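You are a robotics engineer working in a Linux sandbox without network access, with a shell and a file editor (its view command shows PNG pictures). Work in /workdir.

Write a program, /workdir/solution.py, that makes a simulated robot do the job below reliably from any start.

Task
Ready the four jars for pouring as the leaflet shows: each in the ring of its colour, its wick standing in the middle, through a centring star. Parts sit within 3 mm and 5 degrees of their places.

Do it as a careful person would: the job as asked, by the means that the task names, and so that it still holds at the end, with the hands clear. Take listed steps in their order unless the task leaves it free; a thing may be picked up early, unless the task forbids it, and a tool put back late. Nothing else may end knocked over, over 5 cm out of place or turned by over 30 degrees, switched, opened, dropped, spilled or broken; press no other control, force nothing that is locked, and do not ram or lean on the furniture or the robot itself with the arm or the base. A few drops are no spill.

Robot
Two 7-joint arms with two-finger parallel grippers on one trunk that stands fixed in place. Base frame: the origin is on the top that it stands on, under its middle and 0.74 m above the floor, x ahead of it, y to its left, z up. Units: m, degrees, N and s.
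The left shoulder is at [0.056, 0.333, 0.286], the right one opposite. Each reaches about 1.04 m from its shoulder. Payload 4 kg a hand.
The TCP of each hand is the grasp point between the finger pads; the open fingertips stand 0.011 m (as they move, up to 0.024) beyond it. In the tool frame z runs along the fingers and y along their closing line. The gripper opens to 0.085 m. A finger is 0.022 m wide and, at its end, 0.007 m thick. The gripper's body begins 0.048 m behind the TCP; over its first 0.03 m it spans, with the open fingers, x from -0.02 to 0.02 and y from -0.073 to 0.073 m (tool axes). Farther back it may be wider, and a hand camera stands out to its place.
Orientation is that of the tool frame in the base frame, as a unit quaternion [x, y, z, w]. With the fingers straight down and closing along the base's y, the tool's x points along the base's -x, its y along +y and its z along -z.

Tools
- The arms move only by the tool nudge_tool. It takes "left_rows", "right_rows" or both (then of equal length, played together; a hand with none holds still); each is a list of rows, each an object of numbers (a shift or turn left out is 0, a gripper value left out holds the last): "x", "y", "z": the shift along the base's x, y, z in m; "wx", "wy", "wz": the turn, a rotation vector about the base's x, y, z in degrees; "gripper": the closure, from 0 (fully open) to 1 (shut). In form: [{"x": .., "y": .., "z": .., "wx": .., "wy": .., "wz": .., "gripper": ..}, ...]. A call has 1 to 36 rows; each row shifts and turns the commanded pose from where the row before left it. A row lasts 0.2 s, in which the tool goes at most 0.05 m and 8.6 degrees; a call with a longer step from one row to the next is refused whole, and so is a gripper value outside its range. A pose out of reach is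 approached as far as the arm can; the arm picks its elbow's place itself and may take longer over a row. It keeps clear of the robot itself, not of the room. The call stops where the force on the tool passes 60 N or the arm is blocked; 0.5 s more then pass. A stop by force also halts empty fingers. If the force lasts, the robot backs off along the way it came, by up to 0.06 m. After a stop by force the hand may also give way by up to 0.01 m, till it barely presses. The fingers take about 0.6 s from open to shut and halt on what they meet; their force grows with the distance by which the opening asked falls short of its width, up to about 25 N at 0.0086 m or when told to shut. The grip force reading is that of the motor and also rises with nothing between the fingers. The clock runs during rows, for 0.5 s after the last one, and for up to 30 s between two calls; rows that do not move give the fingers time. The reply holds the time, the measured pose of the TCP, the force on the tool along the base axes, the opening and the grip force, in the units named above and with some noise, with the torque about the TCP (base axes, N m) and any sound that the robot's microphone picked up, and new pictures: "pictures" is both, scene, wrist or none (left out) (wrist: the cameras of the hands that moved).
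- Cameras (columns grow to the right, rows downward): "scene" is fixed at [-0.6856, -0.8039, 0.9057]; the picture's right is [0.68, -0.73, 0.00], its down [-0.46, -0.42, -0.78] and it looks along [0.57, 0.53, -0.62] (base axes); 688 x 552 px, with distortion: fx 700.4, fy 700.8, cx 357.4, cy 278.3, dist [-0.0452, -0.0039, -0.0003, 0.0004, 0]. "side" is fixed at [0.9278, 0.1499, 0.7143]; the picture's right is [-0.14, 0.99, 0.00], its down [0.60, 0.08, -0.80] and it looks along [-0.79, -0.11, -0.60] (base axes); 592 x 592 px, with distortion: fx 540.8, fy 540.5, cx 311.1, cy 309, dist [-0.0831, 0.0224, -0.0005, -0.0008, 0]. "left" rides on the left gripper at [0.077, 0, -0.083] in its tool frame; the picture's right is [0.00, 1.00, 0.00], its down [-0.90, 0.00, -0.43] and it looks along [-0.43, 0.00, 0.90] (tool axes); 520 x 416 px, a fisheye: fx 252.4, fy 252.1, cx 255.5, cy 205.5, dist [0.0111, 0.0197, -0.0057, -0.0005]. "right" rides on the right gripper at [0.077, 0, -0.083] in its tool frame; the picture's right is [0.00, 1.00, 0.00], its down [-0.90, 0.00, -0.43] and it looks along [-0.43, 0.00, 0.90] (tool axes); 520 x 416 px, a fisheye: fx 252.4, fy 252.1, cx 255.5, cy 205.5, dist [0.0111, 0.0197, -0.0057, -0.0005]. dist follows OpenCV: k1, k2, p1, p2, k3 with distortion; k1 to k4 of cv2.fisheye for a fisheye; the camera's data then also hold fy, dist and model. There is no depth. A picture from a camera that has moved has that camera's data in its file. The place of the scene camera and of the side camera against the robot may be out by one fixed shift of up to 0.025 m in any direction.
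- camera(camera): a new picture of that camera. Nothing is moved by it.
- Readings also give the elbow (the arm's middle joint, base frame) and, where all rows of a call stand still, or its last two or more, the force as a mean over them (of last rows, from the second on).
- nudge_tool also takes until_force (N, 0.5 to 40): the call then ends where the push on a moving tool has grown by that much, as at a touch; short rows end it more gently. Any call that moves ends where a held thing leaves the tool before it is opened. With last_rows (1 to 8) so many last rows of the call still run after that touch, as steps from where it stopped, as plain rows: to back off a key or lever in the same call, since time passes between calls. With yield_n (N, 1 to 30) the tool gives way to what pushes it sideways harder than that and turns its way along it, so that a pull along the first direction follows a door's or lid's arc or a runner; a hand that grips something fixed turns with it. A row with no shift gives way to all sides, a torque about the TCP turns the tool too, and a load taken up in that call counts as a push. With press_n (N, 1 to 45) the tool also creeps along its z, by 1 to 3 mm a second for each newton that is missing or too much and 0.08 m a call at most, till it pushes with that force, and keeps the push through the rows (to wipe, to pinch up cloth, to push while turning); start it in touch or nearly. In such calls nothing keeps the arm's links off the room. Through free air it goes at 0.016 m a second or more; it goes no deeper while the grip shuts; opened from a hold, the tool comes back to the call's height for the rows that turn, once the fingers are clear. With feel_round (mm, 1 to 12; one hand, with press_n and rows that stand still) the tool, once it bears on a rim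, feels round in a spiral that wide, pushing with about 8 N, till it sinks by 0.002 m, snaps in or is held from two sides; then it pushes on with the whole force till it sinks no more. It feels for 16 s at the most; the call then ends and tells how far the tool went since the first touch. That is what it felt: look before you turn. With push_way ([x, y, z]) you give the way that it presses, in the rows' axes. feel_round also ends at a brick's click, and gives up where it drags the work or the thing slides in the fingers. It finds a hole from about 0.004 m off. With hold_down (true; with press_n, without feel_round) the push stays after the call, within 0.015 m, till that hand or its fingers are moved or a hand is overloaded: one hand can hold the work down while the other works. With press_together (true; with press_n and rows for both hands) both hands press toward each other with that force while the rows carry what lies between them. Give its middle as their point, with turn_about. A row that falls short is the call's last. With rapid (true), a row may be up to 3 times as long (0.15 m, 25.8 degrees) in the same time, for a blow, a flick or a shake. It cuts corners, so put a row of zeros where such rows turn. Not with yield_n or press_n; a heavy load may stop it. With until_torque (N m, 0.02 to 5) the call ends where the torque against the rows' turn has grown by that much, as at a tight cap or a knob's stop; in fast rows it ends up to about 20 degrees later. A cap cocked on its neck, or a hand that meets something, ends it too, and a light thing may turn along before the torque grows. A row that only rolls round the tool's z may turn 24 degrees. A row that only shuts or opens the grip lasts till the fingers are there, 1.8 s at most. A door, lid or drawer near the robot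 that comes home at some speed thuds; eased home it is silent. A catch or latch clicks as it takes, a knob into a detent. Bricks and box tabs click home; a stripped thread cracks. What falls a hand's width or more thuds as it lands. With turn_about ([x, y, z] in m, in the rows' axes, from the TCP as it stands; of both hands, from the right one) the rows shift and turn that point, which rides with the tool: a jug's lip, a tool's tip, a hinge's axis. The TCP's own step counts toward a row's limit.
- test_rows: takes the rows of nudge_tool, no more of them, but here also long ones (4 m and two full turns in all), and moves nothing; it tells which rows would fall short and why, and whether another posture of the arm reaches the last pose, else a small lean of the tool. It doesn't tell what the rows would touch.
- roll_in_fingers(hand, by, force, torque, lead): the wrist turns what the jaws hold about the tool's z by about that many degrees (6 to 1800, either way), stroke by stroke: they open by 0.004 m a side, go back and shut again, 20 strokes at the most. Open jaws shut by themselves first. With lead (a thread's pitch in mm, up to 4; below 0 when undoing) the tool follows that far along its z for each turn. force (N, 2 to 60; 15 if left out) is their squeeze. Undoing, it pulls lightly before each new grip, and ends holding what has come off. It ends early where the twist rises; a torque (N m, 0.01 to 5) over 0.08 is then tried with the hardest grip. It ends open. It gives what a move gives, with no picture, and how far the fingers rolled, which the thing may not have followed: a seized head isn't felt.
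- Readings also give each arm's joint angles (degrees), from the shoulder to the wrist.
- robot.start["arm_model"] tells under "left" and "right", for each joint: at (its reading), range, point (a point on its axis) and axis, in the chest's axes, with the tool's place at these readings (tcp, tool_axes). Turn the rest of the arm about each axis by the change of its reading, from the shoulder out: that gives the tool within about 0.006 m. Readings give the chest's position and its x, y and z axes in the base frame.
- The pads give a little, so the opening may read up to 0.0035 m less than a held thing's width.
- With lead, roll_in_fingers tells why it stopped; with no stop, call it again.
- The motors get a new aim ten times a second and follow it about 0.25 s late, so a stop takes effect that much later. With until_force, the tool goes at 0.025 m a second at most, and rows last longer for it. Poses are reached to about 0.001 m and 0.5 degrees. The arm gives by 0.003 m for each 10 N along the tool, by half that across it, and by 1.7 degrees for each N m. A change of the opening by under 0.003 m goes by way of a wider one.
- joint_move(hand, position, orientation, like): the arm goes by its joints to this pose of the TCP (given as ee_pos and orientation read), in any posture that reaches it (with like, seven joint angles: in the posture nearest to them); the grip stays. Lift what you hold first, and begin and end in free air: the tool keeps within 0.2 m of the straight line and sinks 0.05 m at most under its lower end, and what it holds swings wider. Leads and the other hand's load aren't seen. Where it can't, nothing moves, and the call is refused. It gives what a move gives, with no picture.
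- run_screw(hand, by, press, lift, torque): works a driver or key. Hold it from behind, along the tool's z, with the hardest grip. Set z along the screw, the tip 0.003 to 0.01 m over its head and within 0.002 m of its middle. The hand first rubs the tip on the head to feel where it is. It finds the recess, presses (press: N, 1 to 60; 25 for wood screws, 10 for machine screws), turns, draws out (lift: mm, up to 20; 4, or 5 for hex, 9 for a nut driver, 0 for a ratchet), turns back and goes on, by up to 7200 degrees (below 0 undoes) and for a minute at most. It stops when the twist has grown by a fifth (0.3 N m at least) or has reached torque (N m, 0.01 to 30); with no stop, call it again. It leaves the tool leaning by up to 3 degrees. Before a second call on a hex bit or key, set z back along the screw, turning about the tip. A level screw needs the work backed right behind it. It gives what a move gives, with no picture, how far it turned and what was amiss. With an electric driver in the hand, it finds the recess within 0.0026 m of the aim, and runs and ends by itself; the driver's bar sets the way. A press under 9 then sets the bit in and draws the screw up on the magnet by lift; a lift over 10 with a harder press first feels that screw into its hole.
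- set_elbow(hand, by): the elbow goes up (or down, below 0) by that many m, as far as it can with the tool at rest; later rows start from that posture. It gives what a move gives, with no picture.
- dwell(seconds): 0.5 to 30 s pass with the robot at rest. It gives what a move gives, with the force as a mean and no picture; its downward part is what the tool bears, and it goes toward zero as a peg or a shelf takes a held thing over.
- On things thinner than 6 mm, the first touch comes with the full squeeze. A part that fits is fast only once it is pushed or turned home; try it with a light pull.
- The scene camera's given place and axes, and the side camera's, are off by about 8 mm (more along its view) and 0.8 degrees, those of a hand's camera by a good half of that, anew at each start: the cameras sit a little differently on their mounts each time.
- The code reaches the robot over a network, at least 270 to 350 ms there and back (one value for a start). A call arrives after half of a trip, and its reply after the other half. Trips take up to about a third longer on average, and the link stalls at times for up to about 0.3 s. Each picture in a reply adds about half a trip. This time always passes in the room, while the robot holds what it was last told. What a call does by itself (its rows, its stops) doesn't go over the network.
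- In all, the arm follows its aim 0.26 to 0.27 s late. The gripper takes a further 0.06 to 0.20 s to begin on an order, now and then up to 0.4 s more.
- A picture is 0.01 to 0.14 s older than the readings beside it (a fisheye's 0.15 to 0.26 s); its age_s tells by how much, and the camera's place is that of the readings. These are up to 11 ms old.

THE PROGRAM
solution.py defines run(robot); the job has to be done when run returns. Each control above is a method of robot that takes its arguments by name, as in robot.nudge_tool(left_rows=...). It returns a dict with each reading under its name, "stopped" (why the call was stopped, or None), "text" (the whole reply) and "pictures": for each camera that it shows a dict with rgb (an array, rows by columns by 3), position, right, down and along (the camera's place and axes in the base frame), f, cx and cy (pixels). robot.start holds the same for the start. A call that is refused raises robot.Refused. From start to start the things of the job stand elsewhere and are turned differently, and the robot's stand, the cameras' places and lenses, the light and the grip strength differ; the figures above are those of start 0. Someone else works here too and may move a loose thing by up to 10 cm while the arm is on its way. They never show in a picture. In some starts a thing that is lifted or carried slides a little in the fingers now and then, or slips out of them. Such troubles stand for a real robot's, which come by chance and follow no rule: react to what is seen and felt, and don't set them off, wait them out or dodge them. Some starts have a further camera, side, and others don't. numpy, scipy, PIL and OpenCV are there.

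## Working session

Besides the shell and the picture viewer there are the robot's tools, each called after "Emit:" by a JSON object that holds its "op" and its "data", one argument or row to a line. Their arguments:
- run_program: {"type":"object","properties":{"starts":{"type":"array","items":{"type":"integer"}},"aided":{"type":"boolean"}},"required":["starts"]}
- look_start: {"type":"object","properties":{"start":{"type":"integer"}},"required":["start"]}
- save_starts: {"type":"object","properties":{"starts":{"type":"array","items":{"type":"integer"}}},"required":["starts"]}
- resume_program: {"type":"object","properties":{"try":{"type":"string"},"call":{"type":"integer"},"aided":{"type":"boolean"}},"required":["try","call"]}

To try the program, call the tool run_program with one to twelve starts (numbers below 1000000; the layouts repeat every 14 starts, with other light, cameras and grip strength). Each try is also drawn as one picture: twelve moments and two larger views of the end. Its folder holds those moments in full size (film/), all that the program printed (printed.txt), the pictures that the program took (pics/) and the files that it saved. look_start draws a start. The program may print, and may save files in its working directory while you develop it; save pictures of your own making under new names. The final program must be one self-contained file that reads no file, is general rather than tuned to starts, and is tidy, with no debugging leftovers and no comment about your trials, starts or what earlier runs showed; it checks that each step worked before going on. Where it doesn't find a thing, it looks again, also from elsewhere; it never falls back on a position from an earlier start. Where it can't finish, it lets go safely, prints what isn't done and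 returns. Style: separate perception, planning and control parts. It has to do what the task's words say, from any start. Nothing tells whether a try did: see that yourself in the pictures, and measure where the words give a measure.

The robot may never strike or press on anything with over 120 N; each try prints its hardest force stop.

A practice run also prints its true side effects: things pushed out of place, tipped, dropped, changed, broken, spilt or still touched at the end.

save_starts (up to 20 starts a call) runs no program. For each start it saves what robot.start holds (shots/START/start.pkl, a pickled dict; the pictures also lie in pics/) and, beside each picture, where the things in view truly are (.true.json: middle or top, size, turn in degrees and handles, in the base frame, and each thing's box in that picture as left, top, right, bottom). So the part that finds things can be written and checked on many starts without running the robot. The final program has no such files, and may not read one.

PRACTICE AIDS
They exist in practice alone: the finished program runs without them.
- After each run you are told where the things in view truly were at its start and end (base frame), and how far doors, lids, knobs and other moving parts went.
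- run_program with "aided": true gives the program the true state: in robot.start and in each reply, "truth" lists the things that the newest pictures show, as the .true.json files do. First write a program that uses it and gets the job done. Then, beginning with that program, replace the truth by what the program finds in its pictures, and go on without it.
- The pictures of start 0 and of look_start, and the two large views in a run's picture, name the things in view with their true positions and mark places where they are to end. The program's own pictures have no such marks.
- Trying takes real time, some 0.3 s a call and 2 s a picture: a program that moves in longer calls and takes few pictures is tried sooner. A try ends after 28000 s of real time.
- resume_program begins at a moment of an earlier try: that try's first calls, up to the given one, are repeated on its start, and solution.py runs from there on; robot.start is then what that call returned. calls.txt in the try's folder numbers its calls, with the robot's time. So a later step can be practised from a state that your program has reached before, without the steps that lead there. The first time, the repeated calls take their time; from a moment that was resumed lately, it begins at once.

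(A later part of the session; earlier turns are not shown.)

```bash
cd /workdir && cat dev/p2_planning.py dev/p3_control.py; cat dev/log.py dev/x_slip.py dev/build.sh tmp/ev.sh
```

```text
# ======================================================================================
# Planning
# ======================================================================================
# A pose is an array [x, y, z, heading, lean] of the TCP; the closing line always stays level.

WRIST_RANGE = (0.265, 0.705)        # distance from the shoulder
TWIST_LIMIT = 140.0                 # of the heading, against the direction from the shoulder
CLUTTER_TOP = 0.28                  # away from the work, things as tall as the leaflet may stand
MAST = [((0, 0, 0.0), (0, 0, 0.04), 0.055), ((0, 0, 0.1), (-0.21, 0, 1.1), 0.028),
        ((0.058, 0.018, 0.098), (-0.11, 0.018, 0.108), 0.025), ((0.058, -0.018, 0.098), (-0.11, -0.018, 0.108), 0.025)]
ROUTE_GAP = 0.018
HOVER = 0.155                       # height of the TCP from which an empty hand comes down
HEADINGS = np.arange(-180.0, 180.0, 10.0)
LEANS = np.arange(-60.0, 85.0, 4.0)
RIGHTING = {"jar": [0, 90], "wick": [0, 95], "star": [42, 130, 180]}    # tilts; from 42 a star tips onto its feet
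RELEASE_OPENING = {kind: width + 0.013 for kind, width in WIDTH.items()}


def pose_of(position, heading, lean):
    heading, lean = np.broadcast_arrays(heading, lean)
    position = np.broadcast_to(position, heading.shape + (3,))
    return np.concatenate([position, heading[..., None], lean[..., None]], -1)


def axes_of(pose):
    return tool_axes(pose[..., 3], pose[..., 4])


def raised(pose, by):
    return pose + np.array([0, 0, by, 0, 0])


def hand_balls(opening):
    """Balls [x, y, z, radius] that cover the hand and its cameras, in the tool frame."""
    half, tip = opening / 2, fingertip(opening)
    knuckle, joint = np.array([0, 0.05 + half / 4, -0.063, 0.019]), np.array([0, half + 0.022, tip - 0.045, 0.013])
    finger = [[x, half + r, tip - back, r + 0.001] for x in (-0.007, 0.007)
              for back, r in ((0.005, 0.004), (0.016, 0.007), (0.032, 0.007))]
    finger = np.array(finger + [knuckle, joint, (knuckle + joint) / 2, [0.055, 0.025, -0.165, 0.03]])
    body = [[0, 0, -0.085, 0.04], [0, 0, -0.125, 0.046], [0.085, 0, -0.097, 0.025], [-0.055, 0, -0.1, 0.025]]
    body += [[0, 0, z, 0.054] for z in (-0.175, -0.22, -0.265, -0.31)]
    return np.vstack([finger, finger * [1, -1, 1, 1], body])


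def part_balls(part):
    """Balls that cover a part, in the frame that the part is given in."""
    if part.kind == "jar":
        local = [[*(toward(a) * 0.017 + UP * z), 0.013] for a in range(0, 360, 60) for z in (0.009, 0.031, 0.053)]
    elif part.kind == "wick":
        local = [[0, 0, 0.003, TAB_RADIUS]] + [[0, 0, z, 0.005] for z in np.linspace(0.02, 0.091, 7)]
    else:
        local = [[0, 0, 0.016, 0.012]] + [[*(toward(a) * 0.027 + UP * 0.006), 0.009] for a in SPOKES]
    local = np.array(local)
    return np.column_stack([part.pos + local[:, :3] @ part.axes.T, local[:, 3]])


class Planner:
    """Chooses poses and routes for one arm among the things as they now stand."""

    def __init__(self, shoulder, other_arm, work_areas, jig, parts):
        self.shoulder, self.work_areas, self.jig = shoulder, work_areas, jig
        self.rods = [(np.array(a, float), np.array(b, float), r) for a, b, r in MAST]
        self.rods += [(a, b, 0.065) for a, b in zip(other_arm, other_arm[1:])]
        foot = shoulder * [1, 1, 0]
        socket = foot - [0.035, 0, 0]
        self.small_rods = [(foot, shoulder + UP * 0.02, 0.062), (socket, socket + UP * 0.06, 0.05)]
        self.posts = [(ring_centre(jig, colour), 0, RING_OUTER, RING_TOP) for colour in COLOURS] if jig else []
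        for part in parts:
            if part.tilt < 15 and part.kind != "wick":
                radii = (0, STAR_RADIUS) if part.kind == "star" else (JAR_BORE, JAR_RADIUS)
                self.posts.append((part.pos, *radii, part.pos[2] + HEIGHT[part.kind]))
            else:
                radius = {"jar": JAR_RADIUS, "wick": 0.004, "star": STAR_RADIUS}[part.kind]
                self.small_rods.append((part.pos, part.at(HEIGHT[part.kind]), radius))

    def wrist(self, poses):
        return poses[..., :3] - axes_of(poses)[..., 2] * HAND_LENGTH

    def twist(self, poses):
        return wrap(poses[..., 3] - bearing(self.wrist(poses) - self.shoulder))

    def highest_elbow(self, poses):
        span = self.wrist(poses) - self.shoulder
        length = np.linalg.norm(span, axis=-1, keepdims=True)
        way = span / length
        along = np.minimum((UPPER_ARM ** 2 - FOREARM ** 2 + length ** 2) / (2 * length), UPPER_ARM)
        return self.shoulder + way * along + unit(UP - way * way[..., 2:]) * np.sqrt(UPPER_ARM ** 2 - along ** 2)

    def spare_reach(self, poses):
        """How far the arm is from its limits: too near, too far, or with the wrist straight or bent too much."""
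        wrist, along = self.wrist(poses), axes_of(poses)[..., 2]
        length = np.linalg.norm(wrist - self.shoulder, axis=-1)
        forearm = unit(wrist - self.highest_elbow(poses))
        downward = (np.cross(forearm, along) * unit(np.cross(UP, wrist - self.shoulder))).sum(-1)
        bend = np.minimum(downward - 0.1, (forearm * along).sum(-1) + 0.36)
        return np.min([length - WRIST_RANGE[0], WRIST_RANGE[1] - length, 0.14 * bend], axis=0)

    def _room(self, points):
        """Distance to the mast, the other arm and whatever may stand round the work."""
        flat = points * [1, 1, 0]
        outside = np.min([segment_distance(flat, a * [1, 1, 0], b * [1, 1, 0]) - r for a, b, r in self.work_areas]
                         + [np.ones(points.shape[:-1])], axis=0)
        clutter = np.maximum(points[..., 2] - CLUTTER_TOP, 0.5 * points[..., 2] - 0.87 * outside)
        return np.min([clutter] + [segment_distance(points, a, b) - r for a, b, r in self.rods], axis=0)

    def distance(self, points):
        """Distance from points to the nearest obstacle other than the bench."""
        gaps = [self._room(points)] + [segment_distance(points, a, b) - r for a, b, r in self.small_rods]
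        for centre, bore, radius, top in self.posts:
            away, above = level_distance(points, centre), points[..., 2] - top
            beside = np.maximum(away - radius, bore - away)
            gaps.append(np.where((beside > 0) & (above > 0), np.hypot(beside, above), np.maximum(beside, above)))
        if self.jig:
            beyond = np.abs((points - self.jig.pos) @ self.jig.axes) - [*PLATE_HALF, PLATE_TOP]
            gaps.append(np.linalg.norm(np.maximum(beyond, 0), axis=-1))
        return np.min(gaps, axis=0)

    def clearance(self, poses, balls):
        """The smallest gap that the arm, the hand and its load leave at each pose."""
        centres = poses[..., None, :3] + balls[:, :3] @ np.swapaxes(axes_of(poses), -1, -2)
        hand = (self.distance(centres) - balls[:, 3]).min(-1)
        bench = (centres[..., 2] - balls[:, 3] - BOARD_TOP)[..., balls[:, 2] < -0.04].min(-1)
        elbow, wrist = self.highest_elbow(poses), self.wrist(poses)
        links = [self.shoulder + (elbow - self.shoulder) * s for s in (0.4, 0.6, 0.8, 1.0)]
        links += [elbow + (wrist - elbow) * s for s in (0.25, 0.5, 0.75)]
        return np.min([hand, bench, self._room(np.stack(links, -2)).min(-1) - 0.052], axis=0)

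    def cost(self, poses, opening, rises=(0.0,), slack=0.0):
        """How awkward each pose is, with those straight above it; infinite where it cannot be taken."""
        stack = np.stack([raised(poses, rise) for rise in rises])
        gap, spare = self.clearance(stack, hand_balls(opening)).min(0), self.spare_reach(stack).min(0)
        twist = np.abs(self.twist(poses))
        cost = (np.abs(poses[..., 4]) / 25 + (twist / 130) ** 2 + 4 * np.clip(1 - gap / 0.03, 0, 1) ** 2
                + np.clip(1 - spare / 0.035, 0, 1) ** 2)
        return np.where((gap > 0.005 - slack) & (spare > -slack) & (twist < TWIST_LIMIT + 2000 * slack), cost, np.inf)

    def viewpoints(self, target, distance, start, others=(), slant=(0, 35), sides=()):
        """Poses that show the target to the hand camera, best first: near `start`, unlike the other views, from one of the sides."""
        heading, lean, sight = (grid.ravel() for grid in np.meshgrid(HEADINGS, LEANS[np.abs(LEANS) < 50], (-6, 2, 10, 18)))
        eyes = target - distance * tool_axes(heading, lean - sight)[..., 2]
        poses = pose_of(eyes - tool_axes(heading, lean) @ CAMERA_IN_TOOL, heading, lean)
        cost = self.cost(poses, FULL_OPENING) + np.abs(sight - 8) / 25 + np.abs(self.twist(poses) - self.twist(start)) / 200
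        cost[(np.abs(lean - sight) < slant[0]) | (np.abs(lean - sight) > slant[1]) | (poses[:, 2] < HOVER - 0.01)] = np.inf
        for view in others:
            cost += 3 * np.clip(1 - np.abs(wrap(heading - bearing(view.tool[1][:, 0]))) / 90, 0, 1)
            cost += 4 * np.clip(1 - level_distance(eyes, view.eye) / (0.45 * distance), 0, 1)
        if len(sides):
            cost += (wrap(np.subtract.outer(sides, bearing(eyes - target))) ** 2).min(0) / 20 ** 2
        return best_poses(poses, cost)

    def picks(self, part, goal):
        """Poses that take a part so that it can be set at its goal, best first."""
        up = part.axes @ goal.axes[2]
        heading, lean = np.meshgrid(HEADINGS + part.yaw - (0 if part.fallen else goal.yaw), LEANS)
        picks = grip_pose(part, heading, lean)
        cost = self.cost(picks, pick_opening(part), (0, 0.05, 0.1), slack=0.003 * (part.tilt > 1))
        askew = np.abs(toward(heading + 90) @ up)
        cost += np.where(askew < 0.2, 15 * askew, np.inf)
        if part.fallen:
            cost[np.abs(wrap(heading + 90 - part.yaw, 90 if part.kind == "jar" else 180)) > 5] = np.inf
        places = grip_pose(goal, *np.meshgrid(HEADINGS, LEANS))
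        place_cost, place_twist = self.cost(places, RELEASE_OPENING[part.kind], (0, 0.05, 0.1)), self.twist(places)
        pitch = np.degrees(np.arctan2(toward(heading) @ up, up[2]))
        row = np.round((lean + pitch - LEANS[0]) / (LEANS[1] - LEANS[0])).astype(int)
        cost[(row < 0) | (row >= len(LEANS))] = np.inf
        row = row.clip(0, len(LEANS) - 1)
        onward = place_cost[row] + np.abs(place_twist[row] - self.twist(picks)[..., None]) / 200
        onward[np.abs(wrap(HEADINGS - heading[..., None] + part.yaw - goal.yaw, symmetry(goal))) > 5] = np.inf
        return best_poses(picks.reshape(-1, 5), (cost + onward.min(-1)).ravel())

    def righting(self, part, spots):
        """A part's axes for picking it and its goal on one of the spots: upright, or a step on the way there."""
        steps = RIGHTING[part.kind] if part.fallen else [0]
        rolls = part.axes @ yawed(np.array([0.0, 120.0, 240.0] if part.tilt > 150 else [0.0]))
        for number, spot, yaw in product(range(len(steps)), spots, range(0, 360, 60)):
            goal, after = (resting(part.kind, steps[i]).carried_by(spot, yawed(yaw)) for i in (number, number - 1))
            if yaw < symmetry(goal) and -20 < part.tilt - goal.tilt < 115 and (not goal.fallen or self.picks(goal, after)):
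                for axes in rolls:
                    if self.picks(replace(part, axes=axes), goal):
                        return axes, goal
        raise Setback(f"the {part.kind} cannot be gripped where it lies")

    def places(self, held, goal):
        """Poses that set a held part at its goal, best first."""
        poses = np.array([place_pose(held, goal, heading) for heading in HEADINGS])
        return best_poses(poses, self.cost(poses, RELEASE_OPENING[held.kind], (0, 0.05, 0.1), slack=0.005))

    def _polar(self, pose, twist):
        span = self.wrist(pose) - self.shoulder
        return np.array([bearing(span), np.hypot(span[0], span[1]), pose[2], twist, pose[4]])

    def _from_polar(self, states):
        heading, lean = states[..., 0] + states[..., 3], states[..., 4]
        wrist = self.shoulder + toward(states[..., 0]) * states[..., 1:2]
        position = wrist + tool_axes(heading, lean)[..., 2] * HAND_LENGTH
        position[..., 2] = states[..., 2]
        return pose_of(position, heading, lean)

    def routes(self, start, twist, goal, balls):
        """Yields clear ways (arrays of poses) round the shoulder, the shortest first, from a lazily checked roadmap."""
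        first = self._polar(start, twist + wrap(self.twist(start) - twist))
        last = self._polar(goal, self.twist(goal))
        last[0] = first[0] + wrap(last[0] - first[0])
        ends = np.array([start, goal])
        end_gaps = self.clearance(ends, balls) - 0.003
        least_spare = min(-0.005, self.spare_reach(ends).min() - 0.002)

        def clear(poses):
            away = np.linalg.norm(poses[:, None, :3] - ends[:, :3], axis=-1)
            needed = np.minimum(ROUTE_GAP, (end_gaps + 0.2 * np.maximum(away - 0.05, 0)).min(1))
            return (self.spare_reach(poses) >= least_spare) & (self.clearance(poses, balls) >= needed)

        low, high = np.minimum(first, last), np.maximum(first, last)
        stops = [end + [0, 0, rise, 0, 0] for end in (first, last) for rise in np.arange(0.02, 0.25, 0.02)]
        box = low - [5, low[1] / 2, 0, 70, 10], high + [5, 0.06, 0.16, 70, 15]
        stops = np.vstack([stops, np.random.default_rng(0).uniform(*box, (1200, 5))])
        stops = stops[clear(self._from_polar(stops)) & (np.abs(stops[:, 3]) <= max(TWIST_LIMIT, abs(first[3])))]
        stops = np.vstack([first, last, stops[:250]])
        step = np.array([np.degrees(0.015 / high[1]), 0.015, 0.012, 8, 3])
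        lengths = np.linalg.norm((stops[:, None] - stops) / step, axis=-1) + 0.5
        legs = {}
        for _ in range(1500):
            total, before = dijkstra(lengths, indices=0, return_predecessors=True)
            if not np.isfinite(total[1]):
                return
            hops = [(before[1], 1)]
            while hops[0][0]:
                hops.insert(0, (before[hops[0][0]], hops[0][0]))
            for a, b in set(hops) - set(legs):
                legs[a, b] = self._from_polar(np.linspace(stops[a], stops[b], int(lengths[a, b]) + 2)[1:])
                if not clear(legs[a, b]).all():
                    lengths[a, b] = lengths[b, a] = np.inf
            if all(np.isfinite(lengths[hop]) for hop in hops):
                yield np.vstack([legs[hop] for hop in hops])
                lengths[max(hops, key=lambda hop: lengths[hop])] = np.inf


def best_poses(poses, cost):
    """A few of the cheapest poses that differ from each other."""
    chosen = []
    while len(chosen) < 8 and np.isfinite(cost.min()):
        chosen.append(poses[cost.argmin()])
        cost = np.where((np.abs(wrap(poses[:, 3:] - chosen[-1][3:])) < [25, 10]).all(1), np.inf, cost)
    return chosen


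def pick_opening(part):
    return grip_width(part) + {"jar": 0.026, "wick": 0.011 if part.fallen else 0.023, "star": 0.02}[part.kind]


def symmetry(part):
    """The least turn about the vertical that makes no difference to a part."""
    return 360 if part.tilt > 1 else 120 if part.kind == "star" else 1


def grip_pose(part, heading, lean):
    """Where the TCP goes to hold a part, with the fingertips clear of what is under them."""
    along = tool_axes(heading, lean)[..., 2]
    by_ends = np.abs(toward(heading + 90) @ part.axes[:, 2]) > 0.9
    depth = np.where(by_ends, 0.0, {"jar": 0.016, "wick": 0.015, "star": 0.007}[part.kind])
    tips = hold_point(part) + along * depth[..., None]
    floor = part.at(SPOKE_TOP)[2] if part.kind == "star" and not part.fallen else underside(part)
    lacking = np.maximum(0, floor + 0.002 + FINGER_HALF * np.hypot(along[..., 0], along[..., 1]) - tips[..., 2])
    back = fingertip(grip_width(part)) + lacking / np.maximum(-along[..., 2], 0.5)
    return pose_of(tips - along * back[..., None], heading, lean)


def place_pose(held, goal, heading):
    """The pose, near a heading, at which a part (given in the tool frame) rests at its goal."""
    up = held.axes @ goal.axes[2]
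    lean = np.degrees(np.arctan2(up[0], -up[2]))
    heading = heading + wrap(goal.yaw - bearing(tool_axes(heading, lean) @ held.axes[:, 0]), symmetry(goal))
    return pose_of(goal.pos - tool_axes(heading, lean) @ held.pos, heading, lean)


def over(pose):
    """The pose lifted to where the fingers pass over every standing part."""
    return raised(pose, max(HOVER - pose[2], 0.05))


# ======================================================================================
# Control
# ======================================================================================

ROW_KEYS = ("x", "y", "z", "wx", "wy", "wz")
ROWS_PER_CALL = 36
STRIDE, CARRY_STRIDE = 0.045, 0.03  # of a row, with an empty hand and with a load
STILL = {"x": 0.0}


class Arm:
    """One arm with its gripper and its camera."""

    def __init__(self, robot, side, readings):
        self.robot, self.side, self.readings = robot, side, readings
        model = robot.start["arm_model"][side]
        self.shoulder = np.add(robot.start["chest position"], [*model["point"][0][:2], model["point"][1][2]])
        self.roll_sign = np.sign(np.dot(model["axis"][6], np.subtract(model["point"][6], model["tcp"])))
        camera = View(robot.start["pictures"][side])
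        self.mount = np.concatenate([(camera.eye - self.position) @ self.axes,
                                     turn_between(np.eye(3), self.axes.T @ camera.axes)])

    def read(self, name):
        return np.array(self.readings[f"{self.side}_{name}"], float)

    @property
    def position(self):
        return self.read("ee_pos")

    @property
    def axes(self):
        return Rotation.from_quat(self.read("orientation")).as_matrix()

    @property
    def pose(self):
        heading = bearing(np.cross(UP, self.axes[:, 1]))
        along = self.axes[:, 2]
        return pose_of(self.position, heading, np.degrees(np.arctan2(along @ toward(heading), -along[2])))

    @property
    def twist(self):
        return self.roll_sign * self.read("joint angles")[6]

    @property
    def opening(self):
        return float(self.read("grip_width"))

    def skeleton(self):
        wrist = self.position - self.axes[:, 2] * HAND_LENGTH
        camera = self.position + self.axes @ CAMERA_IN_TOOL
        return [self.shoulder * [1, 1, 0], self.shoulder, self.read("elbow"), wrist, self.position, camera]

    def _call(self, tool, **arguments):
        try:
            reply = getattr(self.robot, tool)(**arguments)
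        except self.robot.Refused as refusal:
            raise Setback(f"{tool} was refused: {refusal}") from refusal
        self.readings.update(reply)
        return reply

    def rows(self, way, stride=STRIDE):
        """Rows that follow the poses from where the tool is, evenly and within a row's limits."""
        way = np.vstack([self.pose, way])
        way[:, 3] = np.unwrap(way[:, 3], period=360)
        steps = np.diff(way, axis=0)
        effort = np.maximum(np.linalg.norm(steps[:, :3], axis=1) / stride, np.linalg.norm(steps[:, 3:], axis=1) / 7.8)
        done = np.concatenate([[0], np.cumsum(effort + 1e-9)])
        marks = np.linspace(0, done[-1], int(np.ceil(done[-1])) + 1)[1:]
        roll = turn_between(self.axes, axes_of(way[0]))
        roll *= min(1 / len(marks), 0.7 / (np.linalg.norm(roll) + 1e-9))
        rows, last = [], way[0]
        for mark in marks:
            pose = np.array([np.interp(mark, done, column) for column in way.T])
            rotation = turn_between(axes_of(last), axes_of(pose)) + yawed(pose[3] - way[0, 3]) @ roll
            rows.append(dict(zip(ROW_KEYS, map(float, [*(pose - last)[:3], *rotation]))))
            last = pose
        return rows

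    def play(self, rows, **options):
        """Plays the rows; returns why they were stopped, or None."""
        for first in range(0, len(rows), ROWS_PER_CALL):
            reply = self._call("nudge_tool", **{f"{self.side}_rows": rows[first:first + ROWS_PER_CALL]}, **options)
            if reply["stopped"]:
                return reply["stopped"]
        return None

    def share_in_reach(self, way):
        """How much of a way the arm can follow from its present posture: 1 if all of it."""
        rows = self.rows(way)
        merged = []
        for group in np.array_split(np.array([[row[key] for key in ROW_KEYS] for row in rows]),
                                    min(len(rows), ROWS_PER_CALL)):
            rotation = np.eye(3)
            for step in group:
                rotation = turn(step[3:]) @ rotation
            merged.append(dict(zip(ROW_KEYS, map(float, [*group[:, :3].sum(0), *turn_between(np.eye(3), rotation)]))))
        short = re.search(r"fall short\D*(\d+)", self._call("test_rows", **{f"{self.side}_rows": merged})["text"])
        return (int(short[1]) - 1) / len(merged) if short else 1

    def follow(self, way, opening=None, stride=STRIDE):
        rows = self.rows(way, stride)
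        if opening is not None:
            rows[0]["gripper"] = 1 - opening / FULL_OPENING
        stopped = self.play(rows)
        if stopped:
            raise Setback(stopped)

    def rise(self, by, stride=0.025):
        self.follow(raised(self.pose, by), stride=stride)

    def feel(self, pose, force, stride):
        """Goes straight toward a pose; tells whether it touched something on the way."""
        return self.play(self.rows(pose, stride), until_force=force) is not None

    def settle(self, point, target, tolerance=0.0006):
        """Brings a point of the tool frame over a target, closer than one move does."""
        for _ in range(4):
            error = target - self.position - self.axes @ point
            if np.hypot(error[0], error[1]) < tolerance:
                return
            error *= min(1, 0.04 / np.linalg.norm(error))
            self.play([{"x": float(error[0]), "y": float(error[1])}])

    def set_opening(self, opening):
        self.play([{"gripper": 1 - opening / FULL_OPENING}, STILL])

    def lift_elbow(self, height):
        """Brings the elbow back up toward a height once it has sagged well below it."""
        sag = height - self.read("elbow")[2]
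        if sag > 0.04:
            with suppress(Setback):
                self._call("set_elbow", hand=self.side, by=float(sag))

    def wait(self, seconds):
        self._call("dwell", seconds=seconds)

    def look(self):
        picture = self._call("camera", camera=self.side)["pictures"][self.side]
        return View(picture, self.mount, (self.position, self.axes, self.opening))




# ---- practice only: logging wrapper
import pickle as _pickle, time as _time
class _Logged:
    def __init__(s, robot):
        s.r, s.start, s.Refused, s.log, s.clock = robot, robot.start, robot.Refused, [], 0
        s.truth = robot.start.get('truth'); s.f = open('calls_full.txt', 'w')
    def __getattr__(s, name):
        def call(**kw):
            try:
                r = getattr(s.r, name)(**kw)
            except s.Refused as e:
                print('REFUSED', name, e, file=s.f); raise
            s.clock = r.get('clock', s.clock); s.truth = r.get('truth', s.truth)
            lean = {k: v for k, v in r.items() if k != 'pictures'}
            lean['pictures'] = {c: {k: v for k, v in p.items() if k != 'rgb'} for c, p in r['pictures'].items()}
            s.log.append((name, kw, lean, dict(_TAG)))
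            h = 'left' if 'left_rows' in kw else 'right'
            extra = {k: v for k, v in r.items() if k not in s.start and 'joints allow' not in k and 'mean' not in k and not k.startswith('stopped') and k not in ('taken', 'truth')}
            print(len(s.log), name, s.clock, len(kw.get(h + '_rows', [])), {k: v for k, v in kw.items() if 'rows' not in k}, *[r.get(h + '_' + k, '') for k in ('ee_pos', 'grip_width', 'contact_force', 'joint angles', 'elbow')], (r['stopped'] or '')[:120], extra or '', _TAG.get('tag', ''), file=s.f, flush=True)
            return r
        return call
_TAG = {}
np.set_printoptions(suppress=True, linewidth=200)
_run = run
def run(robot):
    global _R
    _R = _Logged(robot); t = _time.time(); c = _time.process_time()
    import contextlib
    try:
        with open('out.txt', 'w', buffering=1) as f, contextlib.redirect_stdout(f):
            _run(_R)
    except Exception as e:
        import traceback; traceback.print_exc(file=open('out.txt','a')); print('CRASH',repr(e)[:100])
    finally:
        print(open('out.txt').read().splitlines()[-1][:150])
        _pickle.dump(_R.log, open('log.pkl', 'wb'))
        print('real', round(_time.time() - t), 'cpu', round(_time.process_time() - c))
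_KIND={'class jar':'jar','tabbed wick':'wick','centring star':'star','pouring jig':'jig'}
def _true():
    out=[]
    for t in _R.truth or []:
        k=_KIND.get(t['name'])
        if k:
            p=np.array([*t['centre'][:2],t['foot_top_z'][0]])
            if k=='star': p-=toward(t['yaw']+90.)*.0066
            out.append(Part(k,p,yawed(t['yaw']),score=t['tilt'])); out[-1].c=np.array(t['centre'])
    return out
def _d(p):
    if not isinstance(p,Part): return str(np.round(p,3)) if isinstance(p,np.ndarray) else str(p) if isinstance(p,(str,bool)) else f'{p:.4f}' if isinstance(p,float) else ''
    s=f'<{p.kind} {p.colour} {p.pos.round(4)} t{p.tilt:.0f} s{p.score:.2f}'
    T=[t for t in _true() if t.kind==p.kind]
    if T and p.tilt>20:
        t=min(T,key=lambda t:np.linalg.norm(t.c-p.middle))
        if np.linalg.norm(t.c-p.middle)<.06: s+=f' merr{((p.middle-t.c)*1e3).round(1)} tt{t.score} y{p.yaw:.0f}'
    elif T:
        t=min(T,key=lambda t:np.linalg.norm(t.pos-p.pos))
        if np.linalg.norm(t.pos-p.pos)<.06: s+=f' err{((p.pos-t.pos)*1e3).round(1)} tt{t.score}'+(f' y{wrap(p.yaw-t.yaw,120):.1f}' if p.kind in('star','jig') else '')
    return s+'>'
def _trace(cls,name,after=lambda s,a:[]):
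    f=getattr(cls,name)
    def g(s,*a,**k):
        old=_TAG.get('tag',''); _TAG['tag']=name
        try: r=f(s,*a,**k)
        except Setback: print(f'{len(_R.log)} {_R.clock} {name} FAILED',*map(_d,a)); raise
        finally: _TAG['tag']=old
        print(f'{len(_R.log)} {_R.clock} {name}',*map(_d,after(s,a)),_d(r)); return r
    setattr(cls,name,g)
_held=lambda s,a:[s.grip.part.carried_by(s.arm.position,s.arm.axes),s.arm.pose[3:].round(),s.arm.opening]
_trace(Job,'find_layout',lambda s,a:[s.jig,*s.boards]); _trace(Job,'survey',lambda s,a:[s.arm.mount*[1e3,1e3,1e3,1,1,1],s.jig]+[x for p in s.loose for x in('\n  ',p)])
_trace(Job,'take_stock',lambda s,a:[a[0],str([s.missing(k) for k in KINDS])]); _trace(Job,'examine',lambda s,a:[a[0],'->',s.loose[-1] if s.loose and overlap(s.loose[-1],a[0]) else 'no']); _trace(Job,'put_down'); _trace(Job,'check_jig'); _trace(Job,'pick',lambda s,a:[a[0].kind,a[0].pos,s.grip.bias*1e3,s.arm.pose[3:].round()])
_trace(Job,'line_up',_held); _trace(Job,'lower'); _trace(Job,'set_aside'); _trace(Job,'free_hand'); _trace(Job,'inspect',lambda s,a:[s.seated[a]])
_rd=rim_darkness
def rim_darkness(v,j):
    r=_rd(v,j); print('    rim',round(j.yaw),round(float(r),3),round(max(unit(w.eye-j.middle)@j.axes[:,2] for w in v),2)); return r
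_rt=Planner.righting
def _righting(s,p,sp):
    r=_rt(s,p,sp); print('    righting',_d(p),'to',r[1].pos.round(3),round(r[1].tilt),round(r[1].yaw)); return r
Planner.righting=_righting
_sip=see_in_place
def see_in_place(v,g,j):
    p=_sip(v,g,j); print('    seen',((p.pos-g.pos)*1e3).round(1)[:2],round(wrap(p.yaw-g.yaw),1),round(p.score,2)); return p
# practice only: induced drops
_carry=Job.carry; _N=Counter()
def _c(j,goal):
    import inspect
    a=j.arm; kind=goal.kind
    if inspect.stack()[1].function=='fill':
        seed=int(abs(j.robot.start['left_ee_pos'][0])*1e4); _N[kind]+=1
        rnd=np.random.default_rng([seed,KINDS.index(kind)]); when=rnd.choice([1,2,3,4],1+(kind=='wick'),replace=False)
        if _N[kind] in when:
            rnd=np.random.default_rng([seed,_N[kind]]); pl=j.planner(); G=None
            if kind!='wick':
                o=j.grip.origin.pos; spot=o+(goal.pos-o)*rnd.uniform(.3,.6); spot[2]=.07 if kind=='jar' else .12
                P=pose_of(spot,*[g.ravel() for g in np.meshgrid(HEADINGS,[a.pose[4]+s for s in (62,-62)])])
                G=best_poses(P,pl.cost(P,.08,(0,.05)))
                try: j.travel(G); a.set_opening(.075)
                except Setback: G=None
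            if not G:
                g=raised(pl.places(j.grip.part,goal)[0],ENTRY[kind]+.025+.04*(kind=='jar'))
                way=next(pl.routes(a.pose,a.twist,g,np.vstack([hand_balls(.06),part_balls(j.grip.part)])))
                rows=a.rows(way,.03); rows=rows[:int(rnd.uniform(.35,1)*len(rows))+2]; rows[-3]['gripper']=1-RELEASE_OPENING[kind]/.085
                a.play(rows)
            if a.position[2]<.11: a.rise(.05)
            a.set_opening(0); a.wait(1); a.look()
            print('DROP',kind,a.position.round(3),[(t['centre'],t['tilt']) for t in _R.truth if _KIND.get(t['name'])==kind and not any(np.linalg.norm(np.array(t['centre'])-p.middle)<.012 for p in j.known(kind))])
            raise Setback('induced')
    return _carry(j,goal)
Job.carry=_c
cd /workdir/dev; cat p0_head.py p1_perception.py p2_planning.py p3_control.py p4_job.py "$@" > ../solution.py
# events of a run
for r in "$@"; do echo "== $r"; grep -E "DROP|Setback|Stopped|FAILED|examine|take_stock|righting|rim |put_down|Error|Not done|All four" runs/$r/out.txt | sed 's/  */ /g; s/\[ /[/g; s/ \]/]/g' | cut -c1-${W:-200}; done
```

```bash
cd /workdir && W=170 sh tmp/ev.sh 014_start55 | grep -v "^ *rim" | head -70
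```

```text
== 014_start55
35 77.6 pick FAILED <jar blue [-0.1165 -0.3894 0.009] t0 s0.79 err[57.5 9.6 0.] tt0> <jar blue [0.1442 -0.052 0.014] t0 s0.00>
Setback: the jar is not where it was
51 103.5 examine <jar [-0.1744 -0.3988 0.009] t0 s0.77 err[-0.4 0.2 0.] tt0> -> <jar blue [-0.1744 -0.3988 0.009] t0 s0.76 err[-0.4 0.2 0.] tt0> 
51 103.5 take_stock [-0.118 -0.39 0.154] [0, 0, 0] 
DROP jar [0.009 -0.17 0.199] [([0.002, -0.266, 0.046], 44)]
Setback: induced
93 187.8 put_down FAILED
106 227.1 examine <jar [0.0902 -0.1228 0.0419] t96 s0.50> -> no 
112 243.7 examine <jar [-0.0234 -0.2317 0.0307] t96 s0.50> -> no 
112 243.7 take_stock [0.009 -0.17 0.199] [1, 0, 0] 
118 257.4 take_stock [0.054 -0.136 0.] [1, 0, 0] 
124 296.1 take_stock [-0.19 -0.395 0.009] [1, 0, 0] 
130 338.9 take_stock [0.29 0.11 0.009] [1, 0, 0] 
136 375.7 take_stock [0.277 0.114 0.253] [1, 0, 0] 
142 402.0 take_stock [0.26 0.277 0.009] [1, 0, 0] 
154 446.8 examine <jar [0.0953 -0.1023 -0.0045] t19 s0.52> -> no 
154 446.8 take_stock [0.025 0.031 0.] [1, 0, 0] 
160 485.7 take_stock [-0.22 -0.228 0.009] [1, 0, 0] 
Setback: no jar for the green ring was found
168 525.5 take_stock [-0.244 -0.249 0.249] [1, 0, 0] 
175 554.5 take_stock [-0.35 -0.453 0.009] [1, 0, 0] 
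187 634.6 examine <jar [0.0357 -0.1762 0.0279] t95 s0.43> -> no 
187 634.6 take_stock [-0.105 -0.194 0.] [1, 0, 0] 
193 646.7 take_stock [0.13 0.052 0.009] [1, 0, 0] 
Setback: no jar for the green ring was found
201 680.1 take_stock [0.107 0.069 0.249] [1, 0, 0] 
207 705.3 take_stock [0.375 -0.037 0.009] [1, 0, 0] 
213 737.3 take_stock [0.139 -0.283 0.] [1, 0, 0] 
219 770.8 take_stock [-0.105 -0.542 0.009] [1, 0, 0] 
Setback: no jar for the green ring was found
228 805.3 take_stock [-0.074 -0.578 0.249] [1, 0, 0] 
235 829.9 take_stock [-0.06 -0.286 0.009] [1, 0, 0] 
243 866.7 take_stock [0.185 -0.027 0.] [1, 0, 0] 
250 903.2 take_stock [0.42 0.219 0.009] [1, 0, 0] 
Setback: no jar for the green ring was found
258 933.4 take_stock [0.463 0.17 0.242] [1, 0, 0] 
264 955.5 take_stock [0.16 0.219 0.009] [1, 0, 0] 
270 990.9 take_stock [-0.076 -0.027 0.] [1, 0, 0] 
276 1023.8 take_stock [-0.32 -0.286 0.009] [1, 0, 0] 
Setback: no jar for the green ring was found
285 1059.4 take_stock [-0.344 -0.244 0.249] [1, 0, 0] 
291 1082.6 take_stock [-0.275 -0.542 0.009] [1, 0, 0] 
297 1114.3 take_stock [-0.031 -0.283 0.] [1, 0, 0] 
303 1150.9 take_stock [0.205 -0.037 0.009] [1, 0, 0] 
Setback: no jar for the green ring was found
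311 1188.1 take_stock [0.235 -0.049 0.252] [1, 0, 0] 
317 1214.0 take_stock [0.45 0.052 0.009] [1, 0, 0] 
323 1241.7 take_stock [0.214 -0.194 0.] [1, 0, 0] 
333 1286.2 take_stock [-0.03 -0.453 0.009] [1, 0, 0] 
Setback: no jar for the green ring was found
341 1323.0 take_stock [-0.059 -0.437 0.249] [1, 0, 0] 
347 1352.1 take_stock [-0.16 -0.228 0.009] [1, 0, 0] 
353 1387.4 take_stock [0.084 0.031 0.] [1, 0, 0] 
359 1420.8 take_stock [0.32 0.277 0.009] [1, 0, 0] 
Setback: no jar for the green ring was found
Setback: there is no clear way within reach
409 1512.2 put_down 
421 1529.1 examine <jar [-0.1893 -0.4718 0.009] t0 s0.82 err[-0.3 0.2 0.] tt0> -> <jar orange [-0.1893 -0.4719 0.009] t0 s0.79 err[-0.3 0.1 0.] tt0> 
421 1529.1 take_stock [-0.191 -0.473 0.154] [1, 0, 0] 
Setback: there is no clear way within reach
469 1598.4 put_down 
481 1615.2 examine <jar [-0.1897 -0.4701 0.009] t0 s0.77 err[0.3 -0.1 0.] tt0> -> <jar orange [-0.1899 -0.4704 0.009] t0 s0.75 err[0.1 -0.4 0.] tt0> 
481 1615.2 take_stock [-0.19 -0.472 0.157] [1, 0, 0] 
Setback: there is no clear way within reach
527 1679.5 put_down 
539 1696.1 examine <jar [-0.189 -0.4715 0.009] t0 s0.84 err[-0. -0.5 0.] tt0> -> <jar orange [-0.1891 -0.4715 0.009] t0 s0.80 err[-0.1 -0.5 0.] tt0> 
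539 1696.1 take_stock [-0.193 -0.474 0.156] [1, 0, 0] 
Setback: there is no clear way within reach
585 1759.0 put_down 
```

```bash
cd /workdir && sed -n '360,410p' runs/014_start55/calls_full.txt | cut -c1-230; grep -n -A6 "^359 " runs/014_start55/out.txt | cut -c1-200; head -22 runs/014_start55/out.txt | cut -c1-160
```

```text
360 dwell 1442.2 0 {'seconds': 1} [0.3821, 0.2255, 0.2369] 0.0854 [0.3, 0.5, 0.2] [-143.8, -51.6, 151.3, 48.4, -1.7, 81.6, -94.3] [0.3153, -0.1212, 0.5489]   free_hand
361 nudge_tool 1443.5 2 {} [0.3821, 0.2255, 0.2369] 0.0854 [-0.2, -0.2, -0.2] [-143.8, -51.6, 151.3, 48.4, -1.7, 81.6, -94.3] [0.3153, -0.1212, 0.5489]   free_hand
362 test_rows 1443.5 36 {}       {'every row is in reach': ''} pick
363 nudge_tool 1462.5 36 {} [-0.187, -0.4123, 0.1734] 0.0803 [0.2, 0.4, -0.1] [-127.6, 21.5, 34.5, 115.9, -2.8, 65.6, 28.3] [-0.043, -0.4523, 0.6767]   pick
364 nudge_tool 1464.8 3 {} [-0.191, -0.4721, 0.1558] 0.0803 [-0.1, 0.2, -0.7] [-119.2, 26.7, 27.9, 111.9, 1.1, 64.5, 32.7] [-0.0394, -0.4946, 0.6597]   pick
365 camera 1464.8 0 {'camera': 'right'}        pick
366 nudge_tool 1467.6 3 {} [-0.1878, -0.4756, 0.1015] 0.0803 [0.3, 0.6, 0.3] [-120.0, 33.1, 26.4, 115.2, -1.8, 55.4, 33.2] [-0.0596, -0.5291, 0.6393]   pick
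367 nudge_tool 1468.8 1 {} [-0.1881, -0.4732, 0.1022] 0.0803 [-1.0, 0.0, -0.3] [-120.2, 32.9, 26.5, 115.4, -1.7, 55.3, 33.4] [-0.0583, -0.5269, 0.6366]   pick
368 nudge_tool 1469.8 1 {} [-0.1894, -0.4737, 0.1022] 0.0803 [-0.2, -0.3, -0.3] [-120.2, 33.0, 26.5, 115.1, -1.7, 55.5, 33.5] [-0.0635, -0.5258, 0.6352]   pick
369 camera 1469.8 0 {'camera': 'right'}        pick
370 nudge_tool 1473.4 10 {'until_force': 5} [-0.1897, -0.4741, 0.0563] 0.0803 [-0.6, 0.0, 0.1] [-122.4, 38.9, 23.7, 116.6, -3.3, 48.1, 33.4] [-0.089, -0.5541, 0.6108]   pick
371 nudge_tool 1475.6 2 {} [-0.1902, -0.4742, 0.0567] 0.0535 [0.4, -1.4, 0.4] [-122.3, 38.8, 23.7, 116.6, -3.1, 48.0, 33.6] [-0.0876, -0.5524, 0.6117]   pick
372 camera 1475.6 0 {'camera': 'right'}        pick
373 nudge_tool 1477.6 2 {} [-0.1905, -0.4737, 0.0818] 0.0535 [-0.3, 0.5, -0.6] [-122.0, 35.5, 24.6, 115.7, -2.2, 52.2, 34.0] [-0.0797, -0.5354, 0.6279]   pick
374 test_rows 1477.6 15 {}       {'right hand would fall short': 'row 15 (row 15: joint 1 at its end (1 is at the shoulder); short by 0.032 m and 4.0 degrees; another posture of the arm reaches the last pose)'} 
375 test_rows 1477.6 13 {}       {'right hand would fall short': 'row 13 (row 13: joint 1 at its end (1 is at the shoulder); short by 0.026 m and 6.0 degrees; another posture of the arm reaches the last pose)'} 
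376 test_rows 1477.6 16 {}       {'right hand would fall short': 'row 16 (row 16: joint 1 at its end (1 is at the shoulder); short by 0.025 m and 6.0 degrees; another posture of the arm reaches the last pose)'} 
377 test_rows 1477.6 26 {}       {'right hand would fall short': 'row 22, 23, 24, 25, 26 (row 22: joint 1 at its end (1 is at the shoulder); short by 0.026 m and 7.0 degrees; another posture of the arm reaches the last pose)'} 
378 test_rows 1477.6 26 {}       {'right hand would fall short': 'row 22, 23, 24, 25, 26 (row 22: joint 1 at its end (1 is at the shoulder); short by 0.026 m and 7.0 degrees; another posture of the arm reaches the last pose)'} 
379 test_rows 1477.6 28 {}       {'right hand would fall short': 'row 18, 19, 20, 21, 22, 23, 24, 25, 26, 27, 28 (row 18: joint 1 at its end (1 is at the shoulder); short by 0.04 m and 2.0 degrees; another posture of the arm reach
380 nudge_tool 1485.1 14 {} [-0.0848, -0.2436, 0.0992] 0.0535 [0.9, 0.2, -0.3] [-168.7, 32.9, 47.0, 131.5, -16.0, 53.5, 35.3] [-0.1702, -0.367, 0.637]   
381 test_rows 1485.1 4 {}       {'right hand would fall short': 'row 4 (row 4: joint 1 at its end (1 is at the shoulder); short by 0.029 m and 4.0 degrees; another posture of the arm reaches the last pose)'} 
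382 test_rows 1485.1 4 {}       {'right hand would fall short': 'row 4 (row 4: joint 1 at its end (1 is at the shoulder); short by 0.025 m and 6.0 degrees; another posture of the arm reaches the last pose)'} 
383 test_rows 1485.1 6 {}       {'right hand would fall short': 'row 6 (row 6: joint 1 at its end (1 is at the shoulder); short by 0.037 m and 2.0 degrees; another posture of the arm reaches the last pose)'} 
384 test_rows 1485.1 16 {}       {'right hand would fall short': 'row 8, 9, 10, 11, 12, 13, 14, 15, 16 (row 8: joint 1 at its end (1 is at the shoulder); short by 0.006 m and 8.0 degrees; another posture of the arm reaches the las
385 test_rows 1485.1 16 {}       {'right hand would fall short': 'row 6, 7, 8, 9, 10, 11, 12, 13, 14, 15, 16 (row 6: joint 1 at its end (1 is at the shoulder); short by 0.005 m and 7.0 degrees; another posture of the arm reaches t
386 test_rows 1485.1 15 {}       {'right hand would fall short': 'row 9, 10, 11, 12, 13, 14, 15 (row 9: joint 1 at its end (1 is at the shoulder); short by 0.004 m and 1.0 degrees; another posture of the arm reaches the last pose)
387 nudge_tool 1489.2 3 {} [-0.0389, -0.1931, 0.0979] 0.0535 [-0.3, 0.4, -1.3] [-175.3, 37.2, 63.2, 135.0, -22.0, 51.2, 55.3] [-0.1992, -0.3427, 0.6192]   
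388 set_elbow 1490.3 0 {'hand': 'right', 'by': 0.04872375700975051} [-0.0394, -0.1932, 0.0978] 0.0535 [0.2, -0.4, -1.2] [-175.3, 37.2, 63.1, 135.0, -22.0, 51.2, 55.2] [-0.1981, -0.3431, 0.6142]  {'right hand out of reach, approach
389 test_rows 1490.3 2 {}       {'right hand would fall short': 'row 2 (row 2: joint 1 at its end (1 is at the shoulder); short by 0.033 m and 4.0 degrees; another posture of the arm reaches the last pose)'} 
390 test_rows 1490.3 3 {}       {'right hand would fall short': 'row 2, 3 (row 2: joint 1 at its end (1 is at the shoulder); short by 0.009 m and 2.0 degrees; another posture of the arm reaches the last pose)'} 
391 test_rows 1490.3 3 {}       {'right hand would fall short': 'row 3 (row 3: joint 1 at its end (1 is at the shoulder); short by 0.031 m and 4.0 degrees; another posture of the arm reaches the last pose)'} 
392 test_rows 1490.3 15 {}       {'right hand would fall short': 'row 2, 3, 4, 5, 6, 7, 8, 9, 10, 11, 12, 13, 14, 15 (row 2: joint 1 at its end (1 is at the shoulder); short by 0.032 m and 4.0 degrees; another posture of the arm r
393 test_rows 1490.3 15 {}       {'right hand would fall short': 'row 4, 5, 6, 7, 8, 9, 10, 11, 12, 13, 14, 15 (row 4: joint 1 at its end (1 is at the shoulder); short by 0.005 m and 7.0 degrees; another posture of the arm reaches
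394 test_rows 1490.3 15 {}       {'right hand would fall short': 'row 3, 4, 5, 6, 7, 8, 9, 10, 11, 12, 13, 14, 15 (row 3: joint 1 at its end (1 is at the shoulder); short by 0.006 m and 7.0 degrees; another posture of the arm reac
395 nudge_tool 1494.0 1 {} [-0.0223, -0.1829, 0.0987] 0.0535 [-0.5, 0.1, -0.8] [-175.5, 43.1, 73.8, 135.9, -28.5, 54.3, 68.8] [-0.2334, -0.3414, 0.5882]   
396 set_elbow 1495.1 0 {'hand': 'right', 'by': 0.08212255543375935} [-0.0224, -0.1825, 0.0988] 0.0535 [-0.1, 0.1, -1.1] [-175.6, 43.1, 73.7, 135.8, -28.4, 54.3, 68.7] [-0.2334, -0.3414, 0.5882]  {'right hand out of reach, approach
397 test_rows 1495.1 2 {}       {'right hand would fall short': 'row 1, 2 (row 1: joint 1 at its end (1 is at the shoulder); short by 0.008 m and 1.0 degrees; another posture of the arm reaches the last pose)'} 
398 test_rows 1495.1 2 {}       {'right hand would fall short': 'row 1, 2 (row 1: joint 1 at its end (1 is at the shoulder); short by 0.01 m and 1.0 degrees; another posture of the arm reaches the last pose)'} 
399 test_rows 1495.1 2 {}       {'right hand would fall short': 'row 1, 2 (row 1: joint 1 at its end (1 is at the shoulder); short by 0.014 m and 2.0 degrees; another posture of the arm reaches the last pose)'} 
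400 test_rows 1495.1 15 {}       {'right hand would fall short': 'row 1, 2, 3, 4, 5, 6, 7, 8, 9, 10, 11, 12, 13, 14, 15 (row 1: joint 1 at its end (1 is at the shoulder); short by 0.015 m and 2.0 degrees; another posture of the ar
401 test_rows 1495.1 15 {}       {'right hand would fall short': 'row 1, 2, 3, 4, 5, 6, 7, 8, 9, 10, 11, 12, 13, 14, 15 (row 1: joint 1 at its end (1 is at the shoulder); short by 0.004 m and 1.0 degrees; another posture of the ar
402 test_rows 1495.1 15 {}       {'right hand would fall short': 'row 1, 2, 3, 4, 5, 6, 7, 8, 9, 10, 11, 12, 13, 14, 15 (row 1: joint 1 at its end (1 is at the shoulder); short by 0.013 m and 2.0 degrees; another posture of the ar
403 dwell 1499.5 0 {'seconds': 1} [-0.0224, -0.1825, 0.0988] 0.0535 [-0.6, 1.2, -1.3] [-175.6, 43.1, 73.7, 135.8, -28.4, 54.3, 68.7] [-0.2334, -0.3414, 0.5882]   free_hand
404 test_rows 1499.5 10 {}       {'every row is in reach': ''} free_hand
405 nudge_tool 1503.7 12 {} [-0.1915, -0.4728, 0.0945] 0.0535 [-0.4, 0.3, -1.0] [-111.4, 47.3, 61.1, 112.7, -33.5, 70.7, 41.2] [-0.062, -0.6175, 0.5686]   free_hand
406 set_elbow 1506.1 0 {'hand': 'right', 'by': 0.0663229077618297} [-0.1915, -0.4724, 0.0945] 0.0535 [0.1, 0.1, -0.9] [-135.7, 34.8, 21.0, 111.8, -10.8, 60.0, 13.3] [-0.1173, -0.492, 0.6304]   free_hand
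407 nudge_tool 1509.1 13 {'until_force': 3} [-0.1915, -0.4732, 0.0567] 0.0535 [0.5, -0.7, 1.2] [-136.3, 39.6, 20.1, 112.9, -13.0, 54.4, 14.8] [-0.1386, -0.5086, 0.6089] stopped in row 11 (right hand): the force on the tool changed
408 nudge_tool 1510.6 2 {} [-0.1914, -0.4732, 0.0566] 0.067 [-0.4, -1.1, 0.3] [-136.3, 39.6, 20.1, 112.9, -13.0, 54.4, 14.8] [-0.1386, -0.5086, 0.6089]   put_down
409 nudge_tool 1512.2 4 {} [-0.1913, -0.4731, 0.1543] 0.067 [-1.0, 0.5, -0.4] [-133.6, 28.2, 23.7, 108.5, -8.8, 69.6, 12.1] [-0.0813, -0.4711, 0.6543]   put_down
410 test_rows 1512.2 4 {}       {'every row is in reach': ''} take_stock
84:359 1420.8 take_stock [0.32  0.277 0.009] [1, 0, 0] 
85-Setback: no jar for the green ring was found
86-361 1443.5 free_hand 
87-373 1477.6 pick jar [-0.188 -0.472  0.009] [-2.846 -0.427  3.145] [-113.  -24.] 
88-Setback: there is no clear way within reach
89-409 1512.2 put_down 
90-409 1512.2 free_hand 
4 7.4 find_layout <jig  [ 0.05 -0.14  0.  ] t0 s0.88 err[-5. -4.  0.] tt0 y-1.0> <board  [0.3   0.115 0.009] t0 s0.79> <board  [-0.175 -0.385  0.009] t0 s0.71> 
30 56.0 survey [ 81.639   2.068 -87.886 -20.273 -20.005  88.314] <jig  [ 0.0544 -0.1361  0.    ] t0 s0.87 err[-0.6 -0.1  0. ] tt0 y0.2> 
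   <star  [0.2715 0.1326 0.009 ] t0 s0.60 err[-0.1  0.7  0. ] tt0 y0.2> 
   <star  [0.2687 0.2284 0.009 ] t0 s0.59 err[ 0.1 -0.2  0. ] tt0 y0.3> 
   <star  [0.3668 0.1408 0.009 ] t0 s0.58 err[-0.6 -0.3 -0. ] tt0 y0.3> 
   <star  [0.3694 0.0451 0.009 ] t0 s0.58 err[-0.5  0.5  0. ] tt0 y0.2> 
   <wick  [0.225  0.0805 0.009 ] t0 s0.75 err[0.  0.5 0. ] tt0> 
   <wick  [0.274  0.0367 0.009 ] t0 s0.73 err[-0.   0.7  0. ] tt0> 
   <wick  [0.176  0.1242 0.009 ] t0 s0.70 err[0.  0.2 0. ] tt0> 
   <wick  [ 0.323  -0.0073  0.009 ] t0 s0.61 err[0.  0.7 0. ] tt0> 
   <jar orange [-0.1886 -0.4719  0.009 ] t0 s0.83 err[-0.6  0.1  0. ] tt0> 
   <jar green [-0.279  -0.3937  0.009 ] t0 s0.82 err[0.  0.3 0. ] tt0> 
   <jar blue [-0.1168 -0.3892  0.009 ] t0 s0.79 err[-0.8 -0.2  0. ] tt0> 
   <jar red [-0.2074 -0.3107  0.009 ] t0 s0.73 err[-0.4  0.3  0. ] tt0> 
35 77.6 pick FAILED <jar blue [-0.1165 -0.3894  0.009 ] t0 s0.79 err[57.5  9.6  0. ] tt0> <jar blue [ 0.1442 -0.052   0.014 ] t0 s0.00>
Setback: the jar is not where it was
38 83.0 free_hand 
51 103.5 examine <jar  [-0.1744 -0.3988  0.009 ] t0 s0.77 err[-0.4  0.2  0. ] tt0> -> <jar blue [-0.1744 -0.3988  0.009 ] t0 s0.76 err[-0.4  0.2  0. ] tt0> 
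51 103.5 take_stock [-0.118 -0.39   0.154] [0, 0, 0] 
62 122.7 pick jar [-0.175 -0.399  0.009] [-2.223 -0.862  2.087] [-123.   -4.] 
65 140.2 check_jig True
67 142.7 line_up <jar blue [ 0.1448 -0.0532  0.0406] t0 s0.38 err[-0.2 -0.2 -0.4] tt0> [110.  -4.] 0.0537 
```

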